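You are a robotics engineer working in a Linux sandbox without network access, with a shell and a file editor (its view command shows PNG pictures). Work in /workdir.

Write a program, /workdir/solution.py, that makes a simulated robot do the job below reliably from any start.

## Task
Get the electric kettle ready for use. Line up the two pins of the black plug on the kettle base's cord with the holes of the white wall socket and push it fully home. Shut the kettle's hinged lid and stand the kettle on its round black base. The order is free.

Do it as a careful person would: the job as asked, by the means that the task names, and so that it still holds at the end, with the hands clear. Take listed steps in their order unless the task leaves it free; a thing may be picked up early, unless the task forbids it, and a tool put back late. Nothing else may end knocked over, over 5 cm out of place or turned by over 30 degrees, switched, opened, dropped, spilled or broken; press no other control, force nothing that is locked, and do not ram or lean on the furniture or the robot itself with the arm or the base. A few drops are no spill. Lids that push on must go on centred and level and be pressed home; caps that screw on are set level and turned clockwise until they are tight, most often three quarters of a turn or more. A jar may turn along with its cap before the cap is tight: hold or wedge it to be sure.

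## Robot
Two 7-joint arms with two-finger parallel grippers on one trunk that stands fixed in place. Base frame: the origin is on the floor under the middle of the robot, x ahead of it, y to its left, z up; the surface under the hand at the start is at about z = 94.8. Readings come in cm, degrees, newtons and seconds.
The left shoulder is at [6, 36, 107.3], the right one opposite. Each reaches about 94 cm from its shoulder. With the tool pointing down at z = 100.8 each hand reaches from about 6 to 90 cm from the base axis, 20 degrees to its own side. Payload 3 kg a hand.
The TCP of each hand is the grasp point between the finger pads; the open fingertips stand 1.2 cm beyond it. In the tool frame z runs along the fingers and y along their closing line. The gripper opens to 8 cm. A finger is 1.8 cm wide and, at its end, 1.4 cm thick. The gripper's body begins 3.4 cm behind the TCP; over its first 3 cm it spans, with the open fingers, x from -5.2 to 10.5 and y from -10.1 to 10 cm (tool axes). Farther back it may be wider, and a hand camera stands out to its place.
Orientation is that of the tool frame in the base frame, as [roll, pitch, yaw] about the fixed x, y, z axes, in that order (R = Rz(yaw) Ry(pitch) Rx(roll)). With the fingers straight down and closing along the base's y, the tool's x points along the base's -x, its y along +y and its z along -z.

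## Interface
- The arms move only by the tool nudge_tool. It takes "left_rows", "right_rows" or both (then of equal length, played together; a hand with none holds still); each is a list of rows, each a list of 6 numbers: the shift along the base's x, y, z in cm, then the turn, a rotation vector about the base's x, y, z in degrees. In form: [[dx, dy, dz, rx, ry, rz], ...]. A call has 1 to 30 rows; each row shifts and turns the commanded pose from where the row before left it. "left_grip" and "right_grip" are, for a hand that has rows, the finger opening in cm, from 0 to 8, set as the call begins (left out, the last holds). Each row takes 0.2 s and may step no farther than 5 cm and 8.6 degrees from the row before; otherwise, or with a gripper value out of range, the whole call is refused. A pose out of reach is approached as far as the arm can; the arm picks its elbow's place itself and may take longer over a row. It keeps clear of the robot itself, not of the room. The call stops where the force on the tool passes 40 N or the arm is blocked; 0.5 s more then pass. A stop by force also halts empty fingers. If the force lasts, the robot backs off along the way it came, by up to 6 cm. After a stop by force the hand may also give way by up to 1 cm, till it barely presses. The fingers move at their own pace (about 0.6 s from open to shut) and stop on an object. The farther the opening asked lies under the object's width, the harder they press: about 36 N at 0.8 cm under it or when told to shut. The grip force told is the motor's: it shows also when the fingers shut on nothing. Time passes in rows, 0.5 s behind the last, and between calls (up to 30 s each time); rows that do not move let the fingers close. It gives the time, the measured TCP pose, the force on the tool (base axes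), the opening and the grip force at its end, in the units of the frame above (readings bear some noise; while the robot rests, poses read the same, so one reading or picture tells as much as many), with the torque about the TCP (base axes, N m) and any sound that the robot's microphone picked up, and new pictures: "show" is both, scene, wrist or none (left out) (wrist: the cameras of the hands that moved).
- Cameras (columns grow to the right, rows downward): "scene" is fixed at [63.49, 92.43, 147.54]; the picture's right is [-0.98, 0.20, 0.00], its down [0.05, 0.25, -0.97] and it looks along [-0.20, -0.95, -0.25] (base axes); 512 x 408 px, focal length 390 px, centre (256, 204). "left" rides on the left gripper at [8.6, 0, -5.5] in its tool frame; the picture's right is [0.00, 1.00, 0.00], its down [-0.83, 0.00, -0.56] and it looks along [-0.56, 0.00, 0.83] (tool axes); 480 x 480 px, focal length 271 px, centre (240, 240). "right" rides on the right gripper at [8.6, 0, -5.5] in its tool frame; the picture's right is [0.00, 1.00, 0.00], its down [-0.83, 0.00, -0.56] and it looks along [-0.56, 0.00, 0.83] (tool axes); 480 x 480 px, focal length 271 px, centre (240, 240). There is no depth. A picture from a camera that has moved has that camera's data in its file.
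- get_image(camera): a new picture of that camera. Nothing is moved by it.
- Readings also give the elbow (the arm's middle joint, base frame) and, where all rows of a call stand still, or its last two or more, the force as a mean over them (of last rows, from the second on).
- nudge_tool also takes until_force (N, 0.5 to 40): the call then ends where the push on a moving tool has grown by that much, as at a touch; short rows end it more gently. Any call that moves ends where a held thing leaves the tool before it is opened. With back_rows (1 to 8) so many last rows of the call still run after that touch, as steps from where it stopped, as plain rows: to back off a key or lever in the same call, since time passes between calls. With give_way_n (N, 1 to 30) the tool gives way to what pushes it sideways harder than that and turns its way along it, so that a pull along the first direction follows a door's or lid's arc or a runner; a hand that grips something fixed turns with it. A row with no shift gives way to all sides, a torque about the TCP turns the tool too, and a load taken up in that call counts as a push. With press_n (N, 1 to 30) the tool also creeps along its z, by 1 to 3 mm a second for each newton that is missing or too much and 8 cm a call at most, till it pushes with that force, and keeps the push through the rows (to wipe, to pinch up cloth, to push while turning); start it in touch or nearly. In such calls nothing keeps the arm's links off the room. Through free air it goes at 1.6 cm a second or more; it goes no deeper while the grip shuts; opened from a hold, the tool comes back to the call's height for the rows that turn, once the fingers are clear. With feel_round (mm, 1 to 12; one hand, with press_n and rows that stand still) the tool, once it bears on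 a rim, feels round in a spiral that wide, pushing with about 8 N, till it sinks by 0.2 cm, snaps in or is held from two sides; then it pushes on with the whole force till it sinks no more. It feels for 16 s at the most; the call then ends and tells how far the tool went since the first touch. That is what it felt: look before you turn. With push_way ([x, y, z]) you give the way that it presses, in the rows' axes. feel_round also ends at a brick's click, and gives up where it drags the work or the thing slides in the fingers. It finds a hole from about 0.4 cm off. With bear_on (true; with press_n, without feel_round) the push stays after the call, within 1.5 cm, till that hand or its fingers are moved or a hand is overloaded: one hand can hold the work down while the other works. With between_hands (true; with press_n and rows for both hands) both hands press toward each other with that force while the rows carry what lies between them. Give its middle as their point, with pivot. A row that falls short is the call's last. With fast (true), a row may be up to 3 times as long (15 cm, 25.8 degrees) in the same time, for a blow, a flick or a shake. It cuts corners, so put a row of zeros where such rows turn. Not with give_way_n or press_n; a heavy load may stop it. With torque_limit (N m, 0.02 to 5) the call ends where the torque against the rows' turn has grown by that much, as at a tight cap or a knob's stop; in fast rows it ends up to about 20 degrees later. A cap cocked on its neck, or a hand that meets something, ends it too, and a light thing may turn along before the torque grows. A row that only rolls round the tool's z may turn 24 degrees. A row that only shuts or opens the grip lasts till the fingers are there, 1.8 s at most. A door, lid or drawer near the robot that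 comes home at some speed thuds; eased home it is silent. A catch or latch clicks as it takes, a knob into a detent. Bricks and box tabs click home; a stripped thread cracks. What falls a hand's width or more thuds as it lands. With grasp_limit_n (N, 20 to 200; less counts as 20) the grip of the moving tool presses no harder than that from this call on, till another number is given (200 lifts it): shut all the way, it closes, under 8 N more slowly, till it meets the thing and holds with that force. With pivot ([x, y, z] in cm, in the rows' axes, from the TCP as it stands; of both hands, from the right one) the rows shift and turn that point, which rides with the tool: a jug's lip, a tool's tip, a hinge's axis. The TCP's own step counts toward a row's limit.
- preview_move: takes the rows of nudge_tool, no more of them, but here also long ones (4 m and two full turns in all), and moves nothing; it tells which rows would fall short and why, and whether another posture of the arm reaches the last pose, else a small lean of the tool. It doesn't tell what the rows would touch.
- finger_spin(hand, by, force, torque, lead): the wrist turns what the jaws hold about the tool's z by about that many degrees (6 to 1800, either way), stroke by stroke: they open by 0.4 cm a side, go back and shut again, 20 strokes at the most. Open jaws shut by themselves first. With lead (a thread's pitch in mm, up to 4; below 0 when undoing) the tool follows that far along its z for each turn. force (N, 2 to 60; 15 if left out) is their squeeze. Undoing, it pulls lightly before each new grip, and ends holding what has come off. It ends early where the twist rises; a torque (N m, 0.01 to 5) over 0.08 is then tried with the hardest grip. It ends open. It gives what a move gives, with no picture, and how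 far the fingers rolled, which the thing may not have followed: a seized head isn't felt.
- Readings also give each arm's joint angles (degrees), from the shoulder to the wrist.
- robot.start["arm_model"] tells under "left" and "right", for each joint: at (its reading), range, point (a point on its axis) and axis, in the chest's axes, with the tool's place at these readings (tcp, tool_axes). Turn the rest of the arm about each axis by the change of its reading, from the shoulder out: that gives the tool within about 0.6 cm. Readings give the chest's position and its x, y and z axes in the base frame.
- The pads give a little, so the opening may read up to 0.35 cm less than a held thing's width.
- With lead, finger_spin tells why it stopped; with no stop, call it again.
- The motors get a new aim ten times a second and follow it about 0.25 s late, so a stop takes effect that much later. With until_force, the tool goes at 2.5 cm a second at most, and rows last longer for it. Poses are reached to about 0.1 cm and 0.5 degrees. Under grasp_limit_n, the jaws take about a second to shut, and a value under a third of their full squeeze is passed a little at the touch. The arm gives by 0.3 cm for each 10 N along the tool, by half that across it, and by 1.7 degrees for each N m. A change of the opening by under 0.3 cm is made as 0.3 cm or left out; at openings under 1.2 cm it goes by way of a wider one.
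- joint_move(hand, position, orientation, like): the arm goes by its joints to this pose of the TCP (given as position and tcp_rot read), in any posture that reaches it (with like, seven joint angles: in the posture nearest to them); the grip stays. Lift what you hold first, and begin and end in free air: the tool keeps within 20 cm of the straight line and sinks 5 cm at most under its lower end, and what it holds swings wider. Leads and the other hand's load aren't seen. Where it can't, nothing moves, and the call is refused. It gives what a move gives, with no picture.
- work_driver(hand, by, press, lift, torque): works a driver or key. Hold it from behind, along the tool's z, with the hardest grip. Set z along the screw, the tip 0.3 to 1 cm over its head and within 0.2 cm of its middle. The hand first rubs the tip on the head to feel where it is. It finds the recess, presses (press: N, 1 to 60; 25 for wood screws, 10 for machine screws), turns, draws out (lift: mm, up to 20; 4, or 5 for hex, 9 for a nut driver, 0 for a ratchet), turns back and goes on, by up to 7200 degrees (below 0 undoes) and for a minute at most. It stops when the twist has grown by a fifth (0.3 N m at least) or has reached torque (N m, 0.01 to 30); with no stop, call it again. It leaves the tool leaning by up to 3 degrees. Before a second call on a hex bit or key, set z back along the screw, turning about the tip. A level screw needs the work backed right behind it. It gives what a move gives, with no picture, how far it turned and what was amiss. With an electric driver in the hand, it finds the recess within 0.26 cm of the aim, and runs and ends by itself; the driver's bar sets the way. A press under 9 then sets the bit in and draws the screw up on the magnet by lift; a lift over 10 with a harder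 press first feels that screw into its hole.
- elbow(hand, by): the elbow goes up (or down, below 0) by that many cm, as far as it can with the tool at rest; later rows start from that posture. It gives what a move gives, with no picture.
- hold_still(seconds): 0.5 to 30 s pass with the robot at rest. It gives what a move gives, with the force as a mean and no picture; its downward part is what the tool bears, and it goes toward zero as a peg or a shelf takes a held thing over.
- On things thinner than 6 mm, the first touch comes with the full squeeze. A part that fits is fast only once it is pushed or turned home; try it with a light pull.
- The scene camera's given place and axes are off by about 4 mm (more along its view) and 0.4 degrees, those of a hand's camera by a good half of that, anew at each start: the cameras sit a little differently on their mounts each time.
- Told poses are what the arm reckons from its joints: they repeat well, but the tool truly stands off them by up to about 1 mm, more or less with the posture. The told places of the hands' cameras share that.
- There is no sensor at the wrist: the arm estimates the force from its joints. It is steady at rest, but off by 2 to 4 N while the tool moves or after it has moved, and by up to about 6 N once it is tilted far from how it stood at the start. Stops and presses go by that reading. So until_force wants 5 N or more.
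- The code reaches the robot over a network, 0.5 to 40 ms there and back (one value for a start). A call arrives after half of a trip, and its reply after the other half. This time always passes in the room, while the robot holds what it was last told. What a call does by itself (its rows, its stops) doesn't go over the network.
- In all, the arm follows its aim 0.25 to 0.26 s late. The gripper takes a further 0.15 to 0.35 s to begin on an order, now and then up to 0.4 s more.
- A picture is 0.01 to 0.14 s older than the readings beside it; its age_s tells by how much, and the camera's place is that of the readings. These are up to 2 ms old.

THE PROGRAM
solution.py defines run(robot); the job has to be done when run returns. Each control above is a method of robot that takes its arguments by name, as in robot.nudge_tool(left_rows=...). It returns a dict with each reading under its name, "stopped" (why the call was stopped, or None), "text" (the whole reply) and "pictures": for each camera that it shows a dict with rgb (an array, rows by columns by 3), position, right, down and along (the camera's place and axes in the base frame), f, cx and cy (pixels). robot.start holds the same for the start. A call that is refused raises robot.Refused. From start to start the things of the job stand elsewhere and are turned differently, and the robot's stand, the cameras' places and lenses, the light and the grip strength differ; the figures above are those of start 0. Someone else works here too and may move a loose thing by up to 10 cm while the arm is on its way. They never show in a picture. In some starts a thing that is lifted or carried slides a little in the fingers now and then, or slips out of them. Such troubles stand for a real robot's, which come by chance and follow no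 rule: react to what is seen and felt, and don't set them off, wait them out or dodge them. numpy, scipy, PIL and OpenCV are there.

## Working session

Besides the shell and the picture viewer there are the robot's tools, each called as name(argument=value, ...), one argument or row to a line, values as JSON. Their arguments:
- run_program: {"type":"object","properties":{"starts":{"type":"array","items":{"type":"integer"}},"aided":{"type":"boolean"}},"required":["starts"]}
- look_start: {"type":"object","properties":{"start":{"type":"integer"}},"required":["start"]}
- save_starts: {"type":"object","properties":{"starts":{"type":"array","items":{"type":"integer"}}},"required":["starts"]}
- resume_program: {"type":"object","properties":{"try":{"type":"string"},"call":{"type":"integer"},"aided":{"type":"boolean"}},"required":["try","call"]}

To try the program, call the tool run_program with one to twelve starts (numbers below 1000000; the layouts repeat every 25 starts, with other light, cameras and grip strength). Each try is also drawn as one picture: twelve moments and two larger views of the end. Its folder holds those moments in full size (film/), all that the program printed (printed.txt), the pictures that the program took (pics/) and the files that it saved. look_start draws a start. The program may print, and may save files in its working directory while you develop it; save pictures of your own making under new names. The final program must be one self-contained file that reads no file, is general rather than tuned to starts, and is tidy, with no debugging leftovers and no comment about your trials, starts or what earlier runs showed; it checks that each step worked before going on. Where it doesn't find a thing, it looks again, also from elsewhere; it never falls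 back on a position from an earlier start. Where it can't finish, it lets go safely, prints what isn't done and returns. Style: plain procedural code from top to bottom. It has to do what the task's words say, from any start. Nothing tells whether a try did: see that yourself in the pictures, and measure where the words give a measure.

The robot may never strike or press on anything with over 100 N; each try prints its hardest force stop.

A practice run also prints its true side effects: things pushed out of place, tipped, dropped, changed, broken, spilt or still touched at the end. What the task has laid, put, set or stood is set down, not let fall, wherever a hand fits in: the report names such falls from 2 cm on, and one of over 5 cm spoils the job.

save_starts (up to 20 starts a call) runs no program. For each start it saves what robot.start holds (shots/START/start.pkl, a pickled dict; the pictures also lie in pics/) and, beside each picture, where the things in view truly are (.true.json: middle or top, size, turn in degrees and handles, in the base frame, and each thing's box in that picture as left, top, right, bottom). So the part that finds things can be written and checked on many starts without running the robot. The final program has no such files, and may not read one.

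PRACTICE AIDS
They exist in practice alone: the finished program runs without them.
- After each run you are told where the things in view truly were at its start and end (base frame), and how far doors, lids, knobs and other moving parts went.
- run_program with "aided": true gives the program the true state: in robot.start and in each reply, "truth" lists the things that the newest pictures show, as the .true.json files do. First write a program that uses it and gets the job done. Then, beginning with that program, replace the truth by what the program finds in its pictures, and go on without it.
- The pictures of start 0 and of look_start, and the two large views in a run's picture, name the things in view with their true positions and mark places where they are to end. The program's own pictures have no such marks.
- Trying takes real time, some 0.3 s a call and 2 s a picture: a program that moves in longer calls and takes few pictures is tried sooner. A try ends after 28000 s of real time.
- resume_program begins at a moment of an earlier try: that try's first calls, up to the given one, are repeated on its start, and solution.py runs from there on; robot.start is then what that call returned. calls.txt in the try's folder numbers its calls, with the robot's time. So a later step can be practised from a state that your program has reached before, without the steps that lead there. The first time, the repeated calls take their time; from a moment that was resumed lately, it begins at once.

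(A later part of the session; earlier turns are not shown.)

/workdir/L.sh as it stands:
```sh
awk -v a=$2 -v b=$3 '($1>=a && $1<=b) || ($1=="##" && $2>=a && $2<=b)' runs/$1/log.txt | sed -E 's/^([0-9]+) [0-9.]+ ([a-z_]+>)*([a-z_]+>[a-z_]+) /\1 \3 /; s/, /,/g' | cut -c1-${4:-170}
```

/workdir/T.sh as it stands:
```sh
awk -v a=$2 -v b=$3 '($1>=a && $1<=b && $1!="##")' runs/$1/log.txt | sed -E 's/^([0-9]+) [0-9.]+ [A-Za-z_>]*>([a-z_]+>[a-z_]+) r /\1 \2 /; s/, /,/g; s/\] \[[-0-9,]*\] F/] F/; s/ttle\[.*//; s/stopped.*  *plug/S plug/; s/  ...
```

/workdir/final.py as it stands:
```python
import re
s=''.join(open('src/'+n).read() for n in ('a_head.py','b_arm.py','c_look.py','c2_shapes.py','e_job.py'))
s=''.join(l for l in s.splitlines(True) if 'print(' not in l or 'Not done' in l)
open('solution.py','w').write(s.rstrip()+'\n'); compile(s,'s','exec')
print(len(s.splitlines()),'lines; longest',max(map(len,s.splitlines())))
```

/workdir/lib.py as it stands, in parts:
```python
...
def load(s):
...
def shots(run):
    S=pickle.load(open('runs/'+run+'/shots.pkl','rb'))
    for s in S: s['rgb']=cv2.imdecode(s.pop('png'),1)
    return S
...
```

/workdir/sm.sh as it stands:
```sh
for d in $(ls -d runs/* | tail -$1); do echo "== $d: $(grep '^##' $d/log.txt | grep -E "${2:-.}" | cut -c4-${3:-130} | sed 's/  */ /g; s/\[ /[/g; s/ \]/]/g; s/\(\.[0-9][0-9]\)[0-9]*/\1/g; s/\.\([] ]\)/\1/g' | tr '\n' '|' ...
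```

```bash
cd /workdir && sh sm.sh 12 'TROU|CAU|FEEL|pushed|kettle_grasp|Not|before|Trace' 90; python final.py
```

```text
== runs/056_start900: 106 pushed snap [-20.4 -2.1 -3.3]|
== runs/056_start901: 102 pushed snap [-20.4 -1.7 0.7]|169 TROUBLE stand_kettle the kettle is not between the fingers|
== runs/056_start902: 102 pushed snap [-18.8 -2.6 0.2]|
== runs/056_start904: 103 pushed snap [-19.7 -2.4 -4.2]|144 kettle_grasp 0.49 [8.04 0.05 17.06] 5.94|145 kettle_grasp 0.51 [8.05 0.09 17.04] 5.64|145 TROUBLE stand_kettle the kettle is slipping|182 kettle_grasp 0.32 [7.89 -0.46 19.21] 6.54|183 kettle_grasp 0.33 [7.96 -0.04 19.19] 5.32|183 TROUBLE stand_kettle the kettle is slipping|220 kettle_grasp 0.46 [8.31 -0.14 17.29] 5.44|223 kettle_grasp 0.43 [8.04 -0.01 17.05] 3.17|224 kettle_grasp 0.47 [8.04 -0.08 17.05] 2.69|224 TROUBLE stand_kettle the kettle is slipping|
== runs/056_start905: 85 plug_before_socket 0.37 0.99 [0.03 -0.12 -0.07]|107 TROUBLE plug_in the plug is not where it was expected|241 pushed snap [-22.6 -3.5 2.3]|289 kettle_grasp 0.57 [8.1 0.12 19.34] 1.16|290 kettle_grasp 0.57 [8.11 0.12 19.36] 1.14|290 TROUBLE stand_kettle the kettle is slipping|326 kettle_grasp 0.45 [8.05 0.11 17.04] 5.12|327 kettle_grasp 0.46 [8.04 0.09 17.06] 4.74|327 TROUBLE stand_kettle the kettle is slipping|
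== runs/056_start913: 91 plug_before_socket 0.37 0.99 [0.33 0.11 -0.14]|108 TROUBLE plug_in the plug is not where it was expected|151 TROUBLE plug_in the plug has slipped out of the fingers|200 plug_before_socket 0.37 0.99 [0.34 0.12 -0.15]|207 plug_before_socket 0.40 0.99 [0.41 0.12 -0.25]|211 FEEL [1.57 0.03 0.08] stopped in row 5 (right hand): it sank and bears again, or is|217 pushed snap [-19.1 -2.5 -0.8]|251 TROUBLE stand_kettle the kettle is not where it was expected|282 kettle_grasp 0.51 [8.06 -0.29 17.02] 0.30|285 kettle_grasp 0.52 [8.06 -0.28 17.03] 0.12|288 kettle_grasp 0.54 [8.06 -0.26 17.04] 0.19|
== runs/056_start916: 93 plug_before_socket 0.48 0.99 [0.06 -0.12 -0.04]|107 pushed snap [-16.8 -3.2 -2.7]|147 kettle_grasp 0.43 [8.04 0.04 17.07] 6.68|148 kettle_grasp 0.42 [8.05 -0 17.07] 6.82|148 TROUBLE stand_kettle the kettle is slipping|
== runs/056_start919: 137 plug_before_socket 0.31 0.99 [0 0.09 0.1]|158 TROUBLE plug_in the plug is not where it was expected|223 pushed snap [-17.8 -1.5 -0.9]|
== runs/056_start920: 110 pushed snap [-22.8 -5.5 -3.6]|
== runs/056_start924: 114 pushed [-37.5 -4.1 -5.1]|120 pushed snap [-18.1 1.6 -3.4]|
== runs/056_start945: 110 pushed snap [-17.1 -3.8 -1.2]|146 TROUBLE stand_kettle the kettle is not between the fingers|
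== runs/056_start949: 92 plug_before_socket 0.46 0.99 [0.09 -0.02 -0.25]|110 pushed [-35 -4.1 -0.4]|117 pushed snap [-19.9 -0.9 -1.1]|
1364 lines; longest 119
```

```bash
cd /workdir; md5sum solution.py old/final_d.py; f(){ sh L.sh $1 $2 $3 400 | sed -E 's/\] \[[-0-9,]*\] F/] F/; s/stopped.*/S/' | cut -c1-140; }; f 056_start904 137 147; echo; f 056_start904 177 183; echo; f 056_start904 216 224; echo; f 056_start916 141 148; echo;  f 056_start901 164 169; f 056_start945 142 146
```

```text
1582b8c1e0689851d2b834d461d02103  solution.py
1582b8c1e0689851d2b834d461d02103  old/final_d.py
137 travel>take_posture r [45.03,-19.53,126.91] F [0.4,-1.4,-0.9] M [0.27,0.24,-0.02] w 8.0   
138 travel>take_posture r [29.22,-3.43,119.53] F [0.4,-1.1,0.1] M [0.18,0.24,-0.16] w 8.0   
139 check_kettle>snap r [29.22,-3.44,119.54] F [0.2,-0.6,0.4] M [0.08,0.23,-0.14] w 8.0   
140 take_kettle>come_to_kettle r [29.22,-3.44,119.54] F [0.1,-0.6,0.4] M [0.08,0.22,-0.14] w 6.0   
141 reach>glide r [28.63,2.15,111.98] F [0.5,-2.2,0.7] M [0.21,0.26,-0.01] w 6.0   
142 take_kettle>take r [28.64,2.14,111.98] F [1.3,-1.8,0.0] M [0.21,0.25,-0.02] w 2.38   
143 carry_kettle>glide r [28.63,2.16,114.44] F [-0.3,-3.0,4.2] M [0.1,0.26,-0.2] w 2.26   
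144 kettle_grasp>snap r [28.6,2.13,114.45] F [1.9,-0.1,0.5] M [0.16,0.25,-0.33] w 2.22   
## 144 kettle_grasp 0.49777262694968455 [ 8.04  0.05 17.06] 5.940862035359979
145 kettle_grasp>snap r [28.6,2.13,114.45] F [1.8,-0.3,0.5] M [0.17,0.24,-0.33] w 2.22   
## 145 kettle_grasp 0.5121805589405951 [ 8.05  0.09 17.04] 5.641278891886768
## 145 TROUBLE stand_kettle the kettle is slipping
146 set_down>glide r [28.66,2.05,115.31] F [-1.6,-2.7,13.6] M [0.2,0.2,-0.16] w 0.0 click S
147 back_off>release r [28.65,2.06,115.32] F [0.7,-0.9,0.5] M [0.1,0.21,-0.06] w 4.75   

177 take_kettle>take r [28.76,1.38,111.88] F [2.2,-3.5,3.7] M [0.35,0.17,0.01] w 2.38   
178 carry_kettle>glide r [28.58,1.52,114.08] F [0.9,-1.5,-8.3] M [-0.47,0.18,-0.12] w 2.38   
179 kettle_grasp>snap r [28.58,1.56,114.04] F [0.2,-1.5,-8.7] M [-0.42,0.13,-0.18] w 2.38   
180 follow>take_posture r [28.65,1.4,114.15] F [1.7,-2.3,-8.6] M [-0.3,0.26,-0.12] w 2.38   
181 follow>take_posture r [29.91,-2.98,114.46] F [0.9,1.5,3.2] M [0.07,0.27,0.03] w 2.35   
182 kettle_grasp>snap r [29.91,-2.94,114.47] F [-0.2,0.6,3.6] M [0.08,0.22,-0.06] w 2.37   
## 182 kettle_grasp 0.32119886729720093 [ 7.89 -0.46 19.21] 6.546360882541978
183 kettle_grasp>snap r [29.91,-2.94,114.47] F [-0.2,0.7,3.6] M [0.08,0.25,-0.07] w 2.37   
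## 183 kettle_grasp 0.3374767911225183 [ 7.96 -0.04 19.19] 5.327456028503559
## 183 TROUBLE stand_kettle the kettle is slipping

216 take_kettle>come_to_kettle r [30.33,-6.55,119.55] F [1.0,-0.6,-0.5] M [0.17,0.19,-0.18] w 5.95   
217 reach>glide r [29.39,-1.13,111.92] F [-0.1,-0.9,0.3] M [0.08,0.17,-0.11] w 5.95  S
218 take_kettle>take r [29.41,-1.15,111.93] F [0.8,-1.0,-0.2] M [0.1,0.24,-0.12] w 2.38   
219 carry_kettle>glide r [29.3,-1.02,114.18] F [0.5,-0.4,-7.5] M [0.07,0.08,-0.15] w 2.37   
220 kettle_grasp>snap r [29.37,-1.0,114.28] F [0.0,-0.5,-7.9] M [0.03,0.09,-0.08] w 2.37   
## 220 kettle_grasp 0.4676490753532596 [ 8.31 -0.14 17.29] 5.446673668976294
221 follow>take_posture r [29.34,-1.33,114.58] F [-0.1,-0.4,-6.7] M [0.1,0.35,-0.24] w 2.37   
222 follow>take_posture r [30.6,-6.1,114.55] F [-0.4,-1.0,-5.8] M [0.21,0.1,-0.25] w 2.37   
223 kettle_grasp>snap r [30.59,-6.08,114.57] F [-0.2,-1.8,-4.7] M [0.17,0.12,-0.23] w 2.37   
## 223 kettle_grasp 0.43822628300465233 [ 8.04 -0.01 17.05] 3.1721824762397803
224 kettle_grasp>snap r [30.59,-6.08,114.56] F [-0.2,-1.9,-4.6] M [0.19,0.11,-0.24] w 2.37   
## 224 kettle_grasp 0.47704136260257524 [ 8.04 -0.08 17.05] 2.6969801343116213
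## 224 TROUBLE stand_kettle the kettle is slipping

141 travel>take_posture r [42.71,2.06,119.46] F [3.1,-0.3,2.2] M [0.34,-0.1,0.01] w 8.01   
142 check_kettle>snap r [42.73,2.03,119.47] F [3.1,-0.4,2.2] M [0.33,-0.11,0.01] w 8.01   
143 take_kettle>come_to_kettle r [42.73,2.03,119.47] F [3.1,-0.3,2.2] M [0.34,-0.11,0.01] w 6.0   
144 reach>glide r [37.03,1.86,111.95] F [0.9,1.6,2.2] M [0.1,0.05,0.2] w 6.0   
145 take_kettle>take r [37.08,1.82,111.94] F [1.8,1.1,2.6] M [0.0,-0.13,0.03] w 2.4   
146 carry_kettle>glide r [37.04,1.85,114.06] F [2.1,1.3,-6.2] M [0.08,-0.05,-0.1] w 2.37   
147 kettle_grasp>snap r [37.02,1.84,114.08] F [1.6,1.2,-6.6] M [0.08,-0.07,-0.05] w 2.37   
## 147 kettle_grasp 0.43696041035205113 [ 8.04  0.04 17.07] 6.68597367930529
148 kettle_grasp>snap r [37.02,1.84,114.08] F [1.7,1.1,-6.4] M [0.1,-0.05,-0.05] w 2.37   
## 148 kettle_grasp 0.42808523094465056 [ 8.05 -0.   17.07] 6.828651657934337
## 148 TROUBLE stand_kettle the kettle is slipping

164 travel>take_posture r [42.06,1.88,125.49] F [1.0,1.0,0.5] M [-0.2,0.19,-0.01] w 7.99   
165 travel>take_posture r [34.63,-2.63,119.48] F [0.8,0.9,0.3] M [-0.12,0.2,0.15] w 7.99   
166 check_kettle>snap r [34.63,-2.62,119.48] F [0.7,1.0,0.3] M [-0.12,0.2,0.15] w 7.99   
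167 take_kettle>come_to_kettle r [34.63,-2.62,119.48] F [0.7,1.0,0.3] M [-0.13,0.2,0.17] w 5.98   
168 reach>glide r [33.07,2.84,111.91] F [0.2,0.5,0.4] M [-0.13,0.07,0.05] w 5.98   
169 take_kettle>take r [33.08,2.84,111.92] F [0.3,0.7,0.4] M [-0.13,0.07,0.04] w 0.0   
## 169 TROUBLE stand_kettle the kettle is not between the fingers
142 travel>take_posture l [35.62,13.06,122.82] F [0.6,-0.4,-0.1] M [0.17,-0.08,0.0] w 7.99   
143 check_kettle>snap l [35.63,13.07,122.83] F [0.5,-0.5,-0.2] M [0.18,-0.08,0.0] w 7.99   
144 take_kettle>come_to_kettle l [35.62,13.07,122.83] F [0.6,-0.3,-0.2] M [0.17,-0.07,-0.01] w 5.99   
145 reach>glide l [35.66,13.09,112.71] F [0.2,-0.3,1.2] M [-0.09,-0.05,0.24] w 5.99   
146 take_kettle>take l [35.61,13.08,112.72] F [0.7,-1.7,1.5] M [0.04,-0.01,0.07] w 0.0   
## 146 TROUBLE stand_kettle the kettle is not between the fingers
```

```bash
cd /workdir && python - <<'E'
import pickle,cv2,numpy as np
ims=[]
for run,ns in (('056_start904',(144,182,220)),('056_start916',(147,)),('056_start905',(85,)),('056_start913',(91,200)),('056_start919',(137,))):
    S=pickle.load(open('runs/%s/shots.pkl'%run,'rb'))
    for n in ns:
        q=[s for s in S if s['n']==n][0]
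        im=cv2.imdecode(q['png'],1)[...,::-1].copy()
        if 'plug_before_socket' in q['stack']: im=im[200:460,110:370]
        im=cv2.resize(im,(320,320)); cv2.putText(im,'%s %d'%(run[-3:],n),(4,16),0,.55,(0,255,255),1); ims.append(im)
cv2.imwrite('v/a.png',np.vstack([np.hstack(ims[:4]),np.hstack(ims[4:])]))
E
```

```text
(no output)
```

View /workdir/v/a.png

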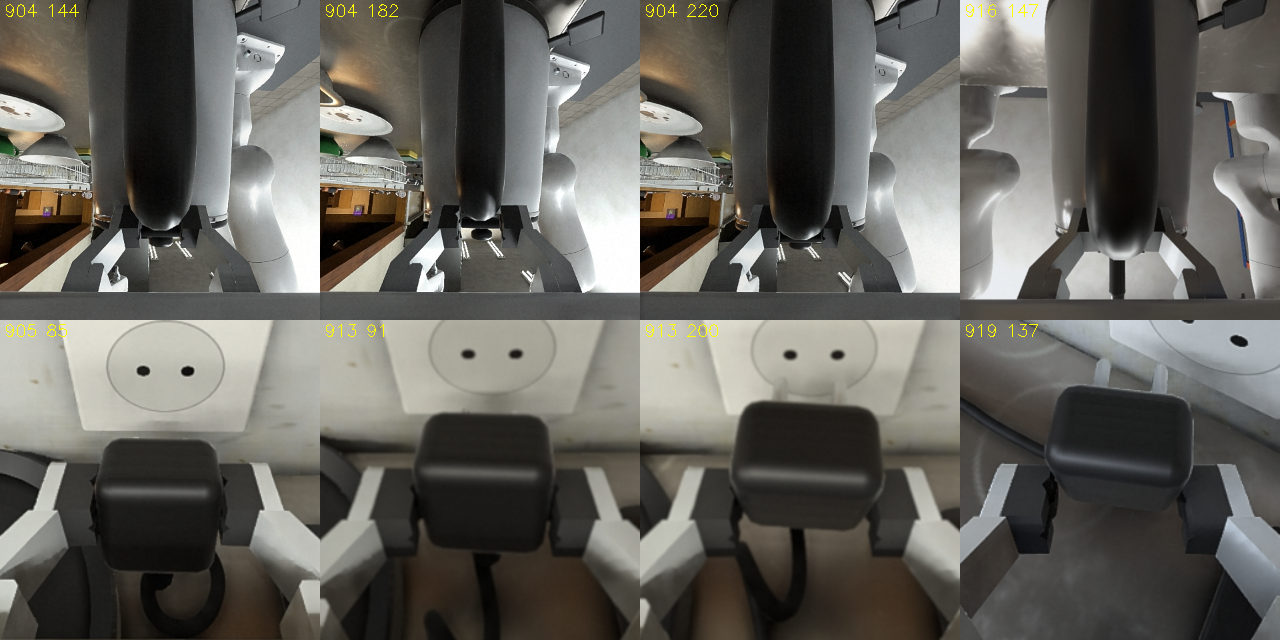

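```bash
cd /workdir && grep -n "attempt" src/e_job.py && sed -n '/^def attempt/,$p' src/e_job.py
```

```text
471:def attempt(robot, step, tries):
500:        reason = attempt(robot, step, 5)
def attempt(robot, step, tries):
    """Do a step, starting over after any trouble; gives the last trouble if it never worked."""
    for _ in range(tries):
        try:
            step(robot)
            return None
        except (Trouble, robot.Refused) as trouble:
            reason = str(trouble)
            print("TROUBLE", step.__name__, reason)
        with contextlib.suppress(robot.Refused):
            back_off(robot)
    return reason


def run(robot):
    warnings.filterwarnings("ignore", "Gimbal lock")
    KNOWN.update({"reading": robot.start, "sounds": "", "hand": HANDS[0], "held": None, "doubted": [],
                  "socket": None, "base": None, "lid open": True})
    MOUNTS.clear()
    for hand in HANDS:
        ARMS[hand] = build_arm(robot.start, hand)
        measure_mount(prepare(robot.start["pictures"][hand], hand, True), hand)
    spot_kettle([prepare(picture, camera) for camera, picture in robot.start["pictures"].items()])
    for step, aim in ((put_hands_aside, "making room"),
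                      (shut_lid, "shutting the lid"),
                      (plug_in, "plugging in"),
                      (stand_kettle, "standing the kettle on its base"),
                      (keep_lid_shut, "keeping the lid shut"),
                      (stand_back, "keeping the plug in")):
        reason = attempt(robot, step, 5)
        if reason:
            print("Not done: %s (%s)." % (aim, reason))
```

```bash
cd /workdir && md5sum solution.py old/final_d.py && wc -l solution.py && cat final.py
```

```text
1582b8c1e0689851d2b834d461d02103  solution.py
1582b8c1e0689851d2b834d461d02103  old/final_d.py
1364 solution.py
import re
s=''.join(open('src/'+n).read() for n in ('a_head.py','b_arm.py','c_look.py','c2_shapes.py','e_job.py'))
s=''.join(l for l in s.splitlines(True) if 'print(' not in l or 'Not done' in l)
open('solution.py','w').write(s.rstrip()+'\n'); compile(s,'s','exec')
print(len(s.splitlines()),'lines; longest',max(map(len,s.splitlines())))
```

```bash
cd /workdir && sed -i 's/reason = attempt(robot, step, 5)/reason = attempt(robot, step, 8)/' src/e_job.py && python final.py && cp solution.py old/final_e.py && md5sum solution.py && sed -n 1,420p solution.py
```

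```text
1364 lines; longest 119
f243b9514076136fdfa620dccfe27467  solution.py
"""Get the electric kettle ready: shut its lid, plug in its base, stand it on the base.

Lengths are in cm, angles in degrees, forces in N; places are in the robot's base frame.
A pose is a pair (position, rotation matrix).
"""
import contextlib
import warnings

import cv2
import numpy as np
from numpy.linalg import norm
from scipy import ndimage
from scipy.spatial.distance import cdist
from scipy.spatial.transform import Rotation as Rot

X, Y, Z = np.eye(3)
COUNTER = 94.8
HANDS = ("right", "left")

ARMS = {}   # the model of each arm
KNOWN = {}  # the newest reading, the hand at work, what it holds, and where things were last seen


class Trouble(Exception):
    """A step has not worked."""


# ---------------------------------------------------------------- geometry

def unit(v):
    v = np.asarray(v, float)
    return v / norm(v, axis=-1, keepdims=True)


def spin(axis, degrees):
    """Rotation matrices about one axis, for one angle or many."""
    return Rot.from_rotvec(np.multiply.outer(degrees, axis), degrees=True).as_matrix()


def apply(R, v):
    return (R @ np.asarray(v)[..., None])[..., 0]


def heading(azimuth, elevation=0.0):
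    a, e = np.broadcast_arrays(np.radians(azimuth), np.radians(elevation))
    return np.stack([np.cos(a) * np.cos(e), np.sin(a) * np.cos(e), np.sin(e)], -1)


def azimuth_of(v):
    return np.degrees(np.arctan2(v[1], v[0]))


def wrap(degrees):
    return (degrees + 180) % 360 - 180


def frame(z, x):
    """Axes with this z, and with x as near to the given one as can be."""
    z = unit(z)
    x = unit(x - z * (x @ z))
    return np.stack([x, np.cross(z, x), z], 1)


def turn_between(R0, R1):
    return Rot.from_matrix(R1 @ R0.T).as_rotvec(degrees=True)


def angle_about(axis, a, b):
    """The turn about axis that takes a toward b."""
    return np.degrees(np.arctan2(np.cross(a, b) @ axis, np.sum(a * b, -1) - (a @ axis) * (b @ axis)))


def compose(a, b):
    return a[0] + a[1] @ b[0], a[1] @ b[1]


def invert(a):
    return -a[1].T @ a[0], a[1].T


def shifted(pose, by):
    return pose[0] + by, pose[1]


def tilt_of(R):
    return np.degrees(np.arccos(min(1, R[2, 2])))


def between(start, end, shift=5.0, turn=15.0):
    """Evenly spaced poses after start, up to and with end."""
    way, twist = end[0] - start[0], turn_between(start[1], end[1])
    count = int(max(norm(way) / shift, norm(twist) / turn)) + 1
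    return [(start[0] + k * way, spin(twist, k) @ start[1]) for k in np.arange(1, count + 1) / count]


def through(stations):
    """Closely spaced poses from the first station to the last."""
    return stations[:1] + [pose for a, b in zip(stations, stations[1:]) for pose in between(a, b)]


# ---------------------------------------------------------------- arm model and planning

def build_arm(start, hand):
    """Joint axes in the base frame, and balls (link, centre, radius) that cover the arm."""
    model = start["arm_model"][hand]
    chest = np.array(start["chest position"])
    point = np.array(model["point"]) + chest
    axis = np.array([unit(a) for a in model["axis"]])
    tcp = np.array(model["tcp"]) + chest
    tool = Rot.from_euler("xyz", start[hand + "_tcp_rot"], degrees=True).as_matrix()
    wrist = point[4]
    fore = axis[4] * np.sign(axis[4] @ (wrist - point[3]))
    balls = [(3, point[0] + k * (point[2] - point[0]), 6.5) for k in (0.4, 0.65, 0.9)]
    balls += [(3, point[3] + k * axis[3], 6.0) for k in (-6, 0, 6)]
    balls += [(4, wrist - k * fore, 6.0) for k in (34, 28, 22)]
    balls += [(5, wrist - k * fore + s * axis[5], r) for k, s, r in
              ((17, 5, 4.5), (12, 8.5, 3.5), (6, 9, 3.5), (0, 8, 5.0), (0, 3.5, 5.2), (0, -1, 5.2))]
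    balls += [(6, tcp - k * tool[:, 2], 5.0) for k in (24, 19, 14)]
    balls += [(7, tcp + tool @ [0, k, -6.7], 3.4) for k in (-7.2, -3.6, 0, 3.6, 7.2)]
    balls += [(7, tcp + tool @ [9, 0, -6.5], 2.6), (7, tcp + tool @ [-3.8, 0, -6.5], 2.0)]
    balls += [(7, tcp + tool @ [0, k, -0.5], 1.7) for k in (-4, 0, 4)]
    link, centre, radius = (np.array(v) for v in zip(*balls))
    return dict(point=point, axis=axis, at=np.array(model["at"]), range=np.array(model["range"]),
                aside=np.array(start[hand + "_joint angles"]), tcp=tcp, tool=tool,
                link=link, centre=centre, radius=radius)


def forward(arm, q):
    """TCP, tool axes and ball centres for each row of joint angles."""
    q = np.atleast_2d(q)
    R, t = np.tile(np.eye(3), (len(q), 1, 1)), np.zeros((len(q), 3))
    balls = np.zeros((len(q), len(arm["link"]), 3))
    for j in range(7):
        E = spin(arm["axis"][j], q[:, j] - arm["at"][j])
        t = t + apply(R, arm["point"][j] - E @ arm["point"][j])
        R = R @ E
        own = arm["link"] == j + 1
        balls[:, own] = apply(R[:, None], arm["centre"][own]) + t[:, None]
    return R @ arm["tcp"] + t, R @ arm["tool"], balls


def two_turns(first, second, a, b, branch):
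    """Angles about two crossed axes with spin(first) spin(second) a = b, and where they exist."""
    room = np.sum(a * a, -1) - (b @ first) ** 2 - (a @ second) ** 2
    middle = (np.outer(b @ first, first) + np.outer(a @ second, second)
              + np.outer(branch * np.sqrt(np.abs(room)), np.cross(first, second)))
    return angle_about(first, middle, b), angle_about(second, a, middle), room >= 0


def postures(arm, p, R):
    """All joint angles within range that give this tool pose, the last joint in fine steps."""
    point, axis, at = arm["point"], arm["axis"], arm["at"]
    low, high = arm["range"].T
    d7 = np.arange(low[6], high[6], 1.5) - at[6]
    G = R @ arm["tool"].T @ spin(axis[6], -d7)
    flange = p + R @ arm["tool"].T @ (point[6] - arm["tcp"])
    to_shoulder = apply(G.transpose(0, 2, 1), point[0] - flange) + point[6] - point[4]
    upper, fore = point[0] - point[3], point[4] - point[3]
    cos = (upper @ upper + fore @ fore - np.sum(to_shoulder ** 2, 1)) / (2 * norm(upper) * norm(fore))
    bent = angle_about(axis[3], upper, fore)
    d4 = np.sign(bent) * np.degrees(np.arccos(np.clip(cos, -1, 1))) - bent
    seen = spin(axis[3], -d4) @ upper - fore
    found = []
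    for wrist_branch in (1, -1):
        d5, d6, real = two_turns(axis[4], axis[5], to_shoulder, seen, wrist_branch)
        A = G @ spin(axis[5], -d6) @ spin(axis[4], -d5) @ spin(axis[3], -d4)
        for shoulder_branch in (1, -1):
            d1, d2, _ = two_turns(axis[0], axis[1], np.tile(axis[2], (len(A), 1)), A @ axis[2], shoulder_branch)
            d3 = angle_about(axis[2], axis[1], spin(axis[1], -d2) @ spin(axis[0], -d1) @ A @ axis[1])
            q = (np.stack([d1, d2, d3, d4, d5, d6, d7], 1) + at - low) % 360 + low
            found.append(q[real & (np.abs(cos) < 1) & np.all((q > low + 3) & (q < high - 3), 1)])
    return np.concatenate(found)


def joints(hand):
    return np.array(KNOWN["reading"][hand + "_joint angles"])


def other_hand(hand):
    return HANDS[hand == "right"]


def clearance(hand, q, at_kettle=False):
    """Least room between the arm and the counter, the wall, the kettle and the rest of the robot."""
    arm = ARMS[hand]
    balls = forward(arm, q)[2]
    near_tool = arm["link"] >= 6
    gap = balls[..., 2] - COUNTER - np.where(near_tool, 0, 3)
    gap[:, -3:] += 3
    if KNOWN["socket"] is not None:
        gap = np.minimum(gap, KNOWN["socket"][0] + 4 * near_tool - balls[..., 0])
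    if not at_kettle:
        for out, radius, height in ((0, 8, 32 if KNOWN["lid open"] else 23), (11, 3, 19.5)):
            top = KNOWN["kettle"][0] + KNOWN["kettle"][1] @ [out, 0, height]
            side, up = norm((balls - top)[..., :2], axis=-1) - radius, balls[..., 2] - top[2]
            gap = np.minimum(gap, np.where((side > 0) & (up > 0), np.hypot(side, up), np.maximum(side, up)))
    other = ARMS[other_hand(hand)]
    others = np.vstack([forward(other, other["aside"])[2][0], other["point"][0]])
    apart = cdist(balls.reshape(-1, 3), others) - np.append(other["radius"], 12)
    gap = np.minimum(gap, apart.min(1).reshape(gap.shape) - 2)
    own = np.minimum(norm(balls - arm["point"][0], axis=-1) - 10, balls[..., 0])
    gap = np.minimum(gap, own + 50 * (arm["link"] < 5))
    return (gap - arm["radius"]).min(1)


def strain(hand, q, at_kettle=False):
    """How poor each posture is: near to things, to a joint's limit or to full stretch."""
    low, high = ARMS[hand]["range"].T
    gap = clearance(hand, q, at_kettle)
    return (2 * np.maximum(0, 5 - gap) ** 2 + 2000 * np.maximum(0, -gap)
            + 0.1 * np.sum(np.maximum(0, 14 - np.minimum(q - low, high - q)) ** 2, 1)
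            + 0.15 * np.maximum(0, 42 - q[:, 3]) ** 2 + 0.01 * np.maximum(0, np.abs(q[:, 2]) - 60) ** 2)


def plan(hand, poses, from_here=False, at_kettle=False):
    """The cost and the postures of the best way through the poses; the cost is infinite if there is none."""
    before, cost, steps = joints(hand)[None], np.zeros(1), []
    for p, R in poses:
        q = postures(ARMS[hand], p, R)
        if not len(q):
            return np.inf, None
        change = cdist(q, before, "sqeuclidean")
        total = cost + (change / 100 + np.maximum(0, change - 50 ** 2) if steps or from_here else change / 2000)
        steps.append((q, total.argmin(1)))
        before, cost = q, total.min(1) + strain(hand, q, at_kettle)
    best, path = cost.argmin(), []
    for q, came_from in reversed(steps):
        path.append(q[best])
        best = came_from[best]
    return (cost.min(), path[::-1]) if cost.min() < 1200 else (np.inf, None)


def cheapest(options, at_kettle=False):
    """Of options (hand, poses, added cost), the one that an arm follows best: hand, poses, first posture, cost."""
    best = None, None, None, np.inf
    for hand, poses, added in options:
        if added < best[3]:
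            cost, path = plan(hand, poses, at_kettle=at_kettle)
            if cost + added < best[3]:
                best = hand, poses, path[0], cost + added
    return best


def free_way(hand, goal):
    """Postures that lead through free air to the goal, by a detour if need be."""
    start = joints(hand)
    low, high = ARMS[hand]["range"].T
    spread = np.linspace(0, 50, 500)[:, None] * np.random.default_rng(0).normal(size=(500, 7))
    vias = np.clip((start + goal) / 2 + spread, low + 8, high - 8)
    k = np.linspace(0, 1, 12)[:, None, None]
    ways = np.concatenate([start + k * (vias - start), vias + k * (goal - vias)])
    gap = clearance(hand, ways.reshape(-1, 7)).reshape(ways.shape[:2])
    tcp = forward(ARMS[hand], ways.reshape(-1, 7))[0].reshape(*gap.shape, 3)
    gap = np.minimum(gap, tcp[..., 2] - COUNTER - 6)
    wanted = np.minimum(4, np.minimum(gap[0] + 0.2 * norm(tcp - tcp[0], axis=-1),
                                      gap[-1] + 0.2 * norm(tcp - tcp[-1], axis=-1)))
    lack = np.maximum(0, wanted - gap - 0.3).max(0)
    best = np.argmin(norm(vias - start, axis=1) + norm(goal - vias, axis=1) + 100 * lack)
    if gap[:, best].min() < min(1, gap[0, 0], gap[-1, 0]) - 0.7:
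        raise Trouble("the %s arm has no free way" % hand)
    way = []
    for a, b in ((start, vias[best]), (vias[best], goal)) if best else ((start, goal),):
        way += list(np.linspace(a, b, int(np.max(np.abs(b - a) / [35, 35, 35, 45, 60, 60, 100])) + 2)[1:])
    return way


# ---------------------------------------------------------------- moving

def note(reply):
    """Keep the readings and sounds of a reply, and notice if the held thing is gone."""
    KNOWN["reading"] = reply
    KNOWN["sounds"] += str(reply.get("heard") or "")
    if KNOWN["held"] and reading(KNOWN["hand"], "grip_width") < 1.5:
        thing, KNOWN["held"] = KNOWN["held"], None
        raise Trouble("the %s has slipped out of the fingers" % thing)
    return reply


def reading(hand, name):
    return np.array(KNOWN["reading"][hand + "_" + name], float)


def tool_pose(hand):
    return reading(hand, "position"), Rot.from_euler("xyz", reading(hand, "tcp_rot"), degrees=True).as_matrix()


def nudge(robot, hand, rows, grip=None, **options):
    options[hand + "_rows"] = np.asarray(rows, float).tolist()
    if grip is not None:
        options[hand + "_grip"] = float(grip)
    return note(robot.nudge_tool(**options))


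def rest(robot, hand, rows=2, **options):
    return nudge(robot, hand, np.zeros((rows, 6)), **options)


def glide(robot, hand, p, R=None, step=1.5, **options):
    """Move the tool along a straight line; gives why it was stopped, or None."""
    p0, R0 = tool_pose(hand)
    move = np.append(p - p0, np.zeros(3) if R is None else turn_between(R0, R))
    count = int(max(norm(move[:3]) / step, norm(move[3:]) / 5)) + 1
    for done in range(0, count, 30):
        stopped = nudge(robot, hand, [move / count] * min(30, count - done), **options)["stopped"]
        if stopped:
            return stopped
    return None


def take_posture(robot, hand, q, splits=2):
    """Move by the joints; a move that is refused is tried in halves."""
    p, R, _ = forward(ARMS[hand], q)
    orientation = Rot.from_matrix(R[0]).as_euler("xyz", degrees=True)
    try:
        note(robot.joint_move(hand=hand, position=p[0].tolist(), orientation=orientation.tolist(), like=q.tolist()))
    except robot.Refused:
        if not splits:
            raise
        for part in ((joints(hand) + q) / 2, q):
            take_posture(robot, hand, part, splits - 1)
    stopped = KNOWN["reading"]["stopped"]
    if stopped and "held thing" not in stopped:
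        raise Trouble(stopped)


def travel(robot, hand, goal):
    """Take the arm through free air to a posture, after putting the other one aside."""
    if KNOWN["hand"] == other_hand(hand):
        travel(robot, KNOWN["hand"], ARMS[KNOWN["hand"]]["aside"])
    KNOWN["hand"] = hand
    if np.abs(goal - joints(hand)).max() > 0.1:
        for q in free_way(hand, goal):
            take_posture(robot, hand, q)


def follow(robot, hand, poses, at_kettle=False, count=None):
    """Lead the tool from where it is through the poses, or through the first count of them."""
    path = plan(hand, poses, True, at_kettle)[1]
    if path is None:
        raise Trouble("the %s arm cannot follow the way" % hand)
    for q in path[:count]:
        take_posture(robot, hand, q)


def put_hands_aside(robot):
    """Hold each hand high up on its own side."""
    for hand in HANDS:
        shoulder = ARMS[hand]["point"][0]
        outward = heading(35 * np.sign(shoulder[1]))
        posture = cheapest([(hand, [(shoulder + 42 * outward + 32 * Z, frame(-Z, -outward))], 0)])[2]
        if posture is None:
            raise Trouble("the %s arm has no room" % hand)
        ARMS[hand]["aside"] = posture
        travel(robot, hand, posture)


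def reach(robot, hand, pose):
    """Ease the open fingers up to a thing; gives whether they got there."""
    glide(robot, hand, *pose, step=0.5, until_force=9)
    return norm(tool_pose(hand)[0] - pose[0]) < 0.6


def take(robot, hand, thing, widths):
    """Shut the fingers, and check by their opening that they hold the thing."""
    rest(robot, hand, 1, grip=0)
    if not min(widths) - 0.35 < reading(hand, "grip_width") < max(widths) + 0.35:
        raise Trouble("the %s is not between the fingers" % thing)
    KNOWN["held"] = thing


def release(robot, hand, opening):
    KNOWN["held"] = None
    rest(robot, hand, 1, grip=opening)


def set_down(robot, hand):
    """Lower the held thing till something bears it."""
    height, force = {"kettle": (14, 12), "plug": (1.5, 7)}[KNOWN["held"]]
    glide(robot, hand, np.append(tool_pose(hand)[0][:2], COUNTER + height), step=0.2, until_force=force)


def back_off(robot):
    """Set down whatever is held, let go of it and lift the hand clear."""
    hand = KNOWN["hand"]
    if KNOWN["held"]:
        with contextlib.suppress(Trouble):
            set_down(robot, hand)
    release(robot, hand, min(8, max(4.8, reading(hand, "grip_width") + 1.2)))
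    p, R = tool_pose(hand)
    if p[2] < COUNTER + 30:
        glide(robot, hand, p - 7 * R[:, 2] + 2 * Z, step=0.5, until_force=20)


# ---------------------------------------------------------------- pictures

CAMERA_PLACE = np.array([8.6, 0, -5.5])
CAMERA_AXES = frame(np.array([-0.561, 0, 0.828]), Y)
MOUNTS = {}  # how far each hand's camera sits off its told place


def project(view, points):
    local = (points - view["at"]) @ view["axes"]
    return (view["centre"] + view["f"] * local[..., :2] / np.maximum(local[..., 2:], 0.1)).astype(np.float32)


def sample(view, points):
    """What the picture shows at these places; NaN where they are out of view or behind the fingers."""
    pixels = project(view, points)
    return ndimage.map_coordinates(view["light"], [pixels[..., 1], pixels[..., 0]], order=1, cval=np.nan)


def prepare(picture, camera, with_fingers=False):
    """A view: the camera's data and the picture's brightness, with the gripper blanked out."""
    axes = np.array([picture["right"], picture["down"], picture["along"]]).T
    view = dict(camera=camera, at=picture["position"] + axes @ MOUNTS.get(camera, 0 * X), axes=axes,
                f=picture["f"], centre=np.array([picture["cx"], picture["cy"]]) - 0.5)
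    light = cv2.GaussianBlur(np.asarray(picture["rgb"], np.float32), (0, 0), 0.7).max(2)
    if camera in HANDS and not with_fingers:
        half = reading(camera, "grip_width") / 2
        for side in (1, -1):
```

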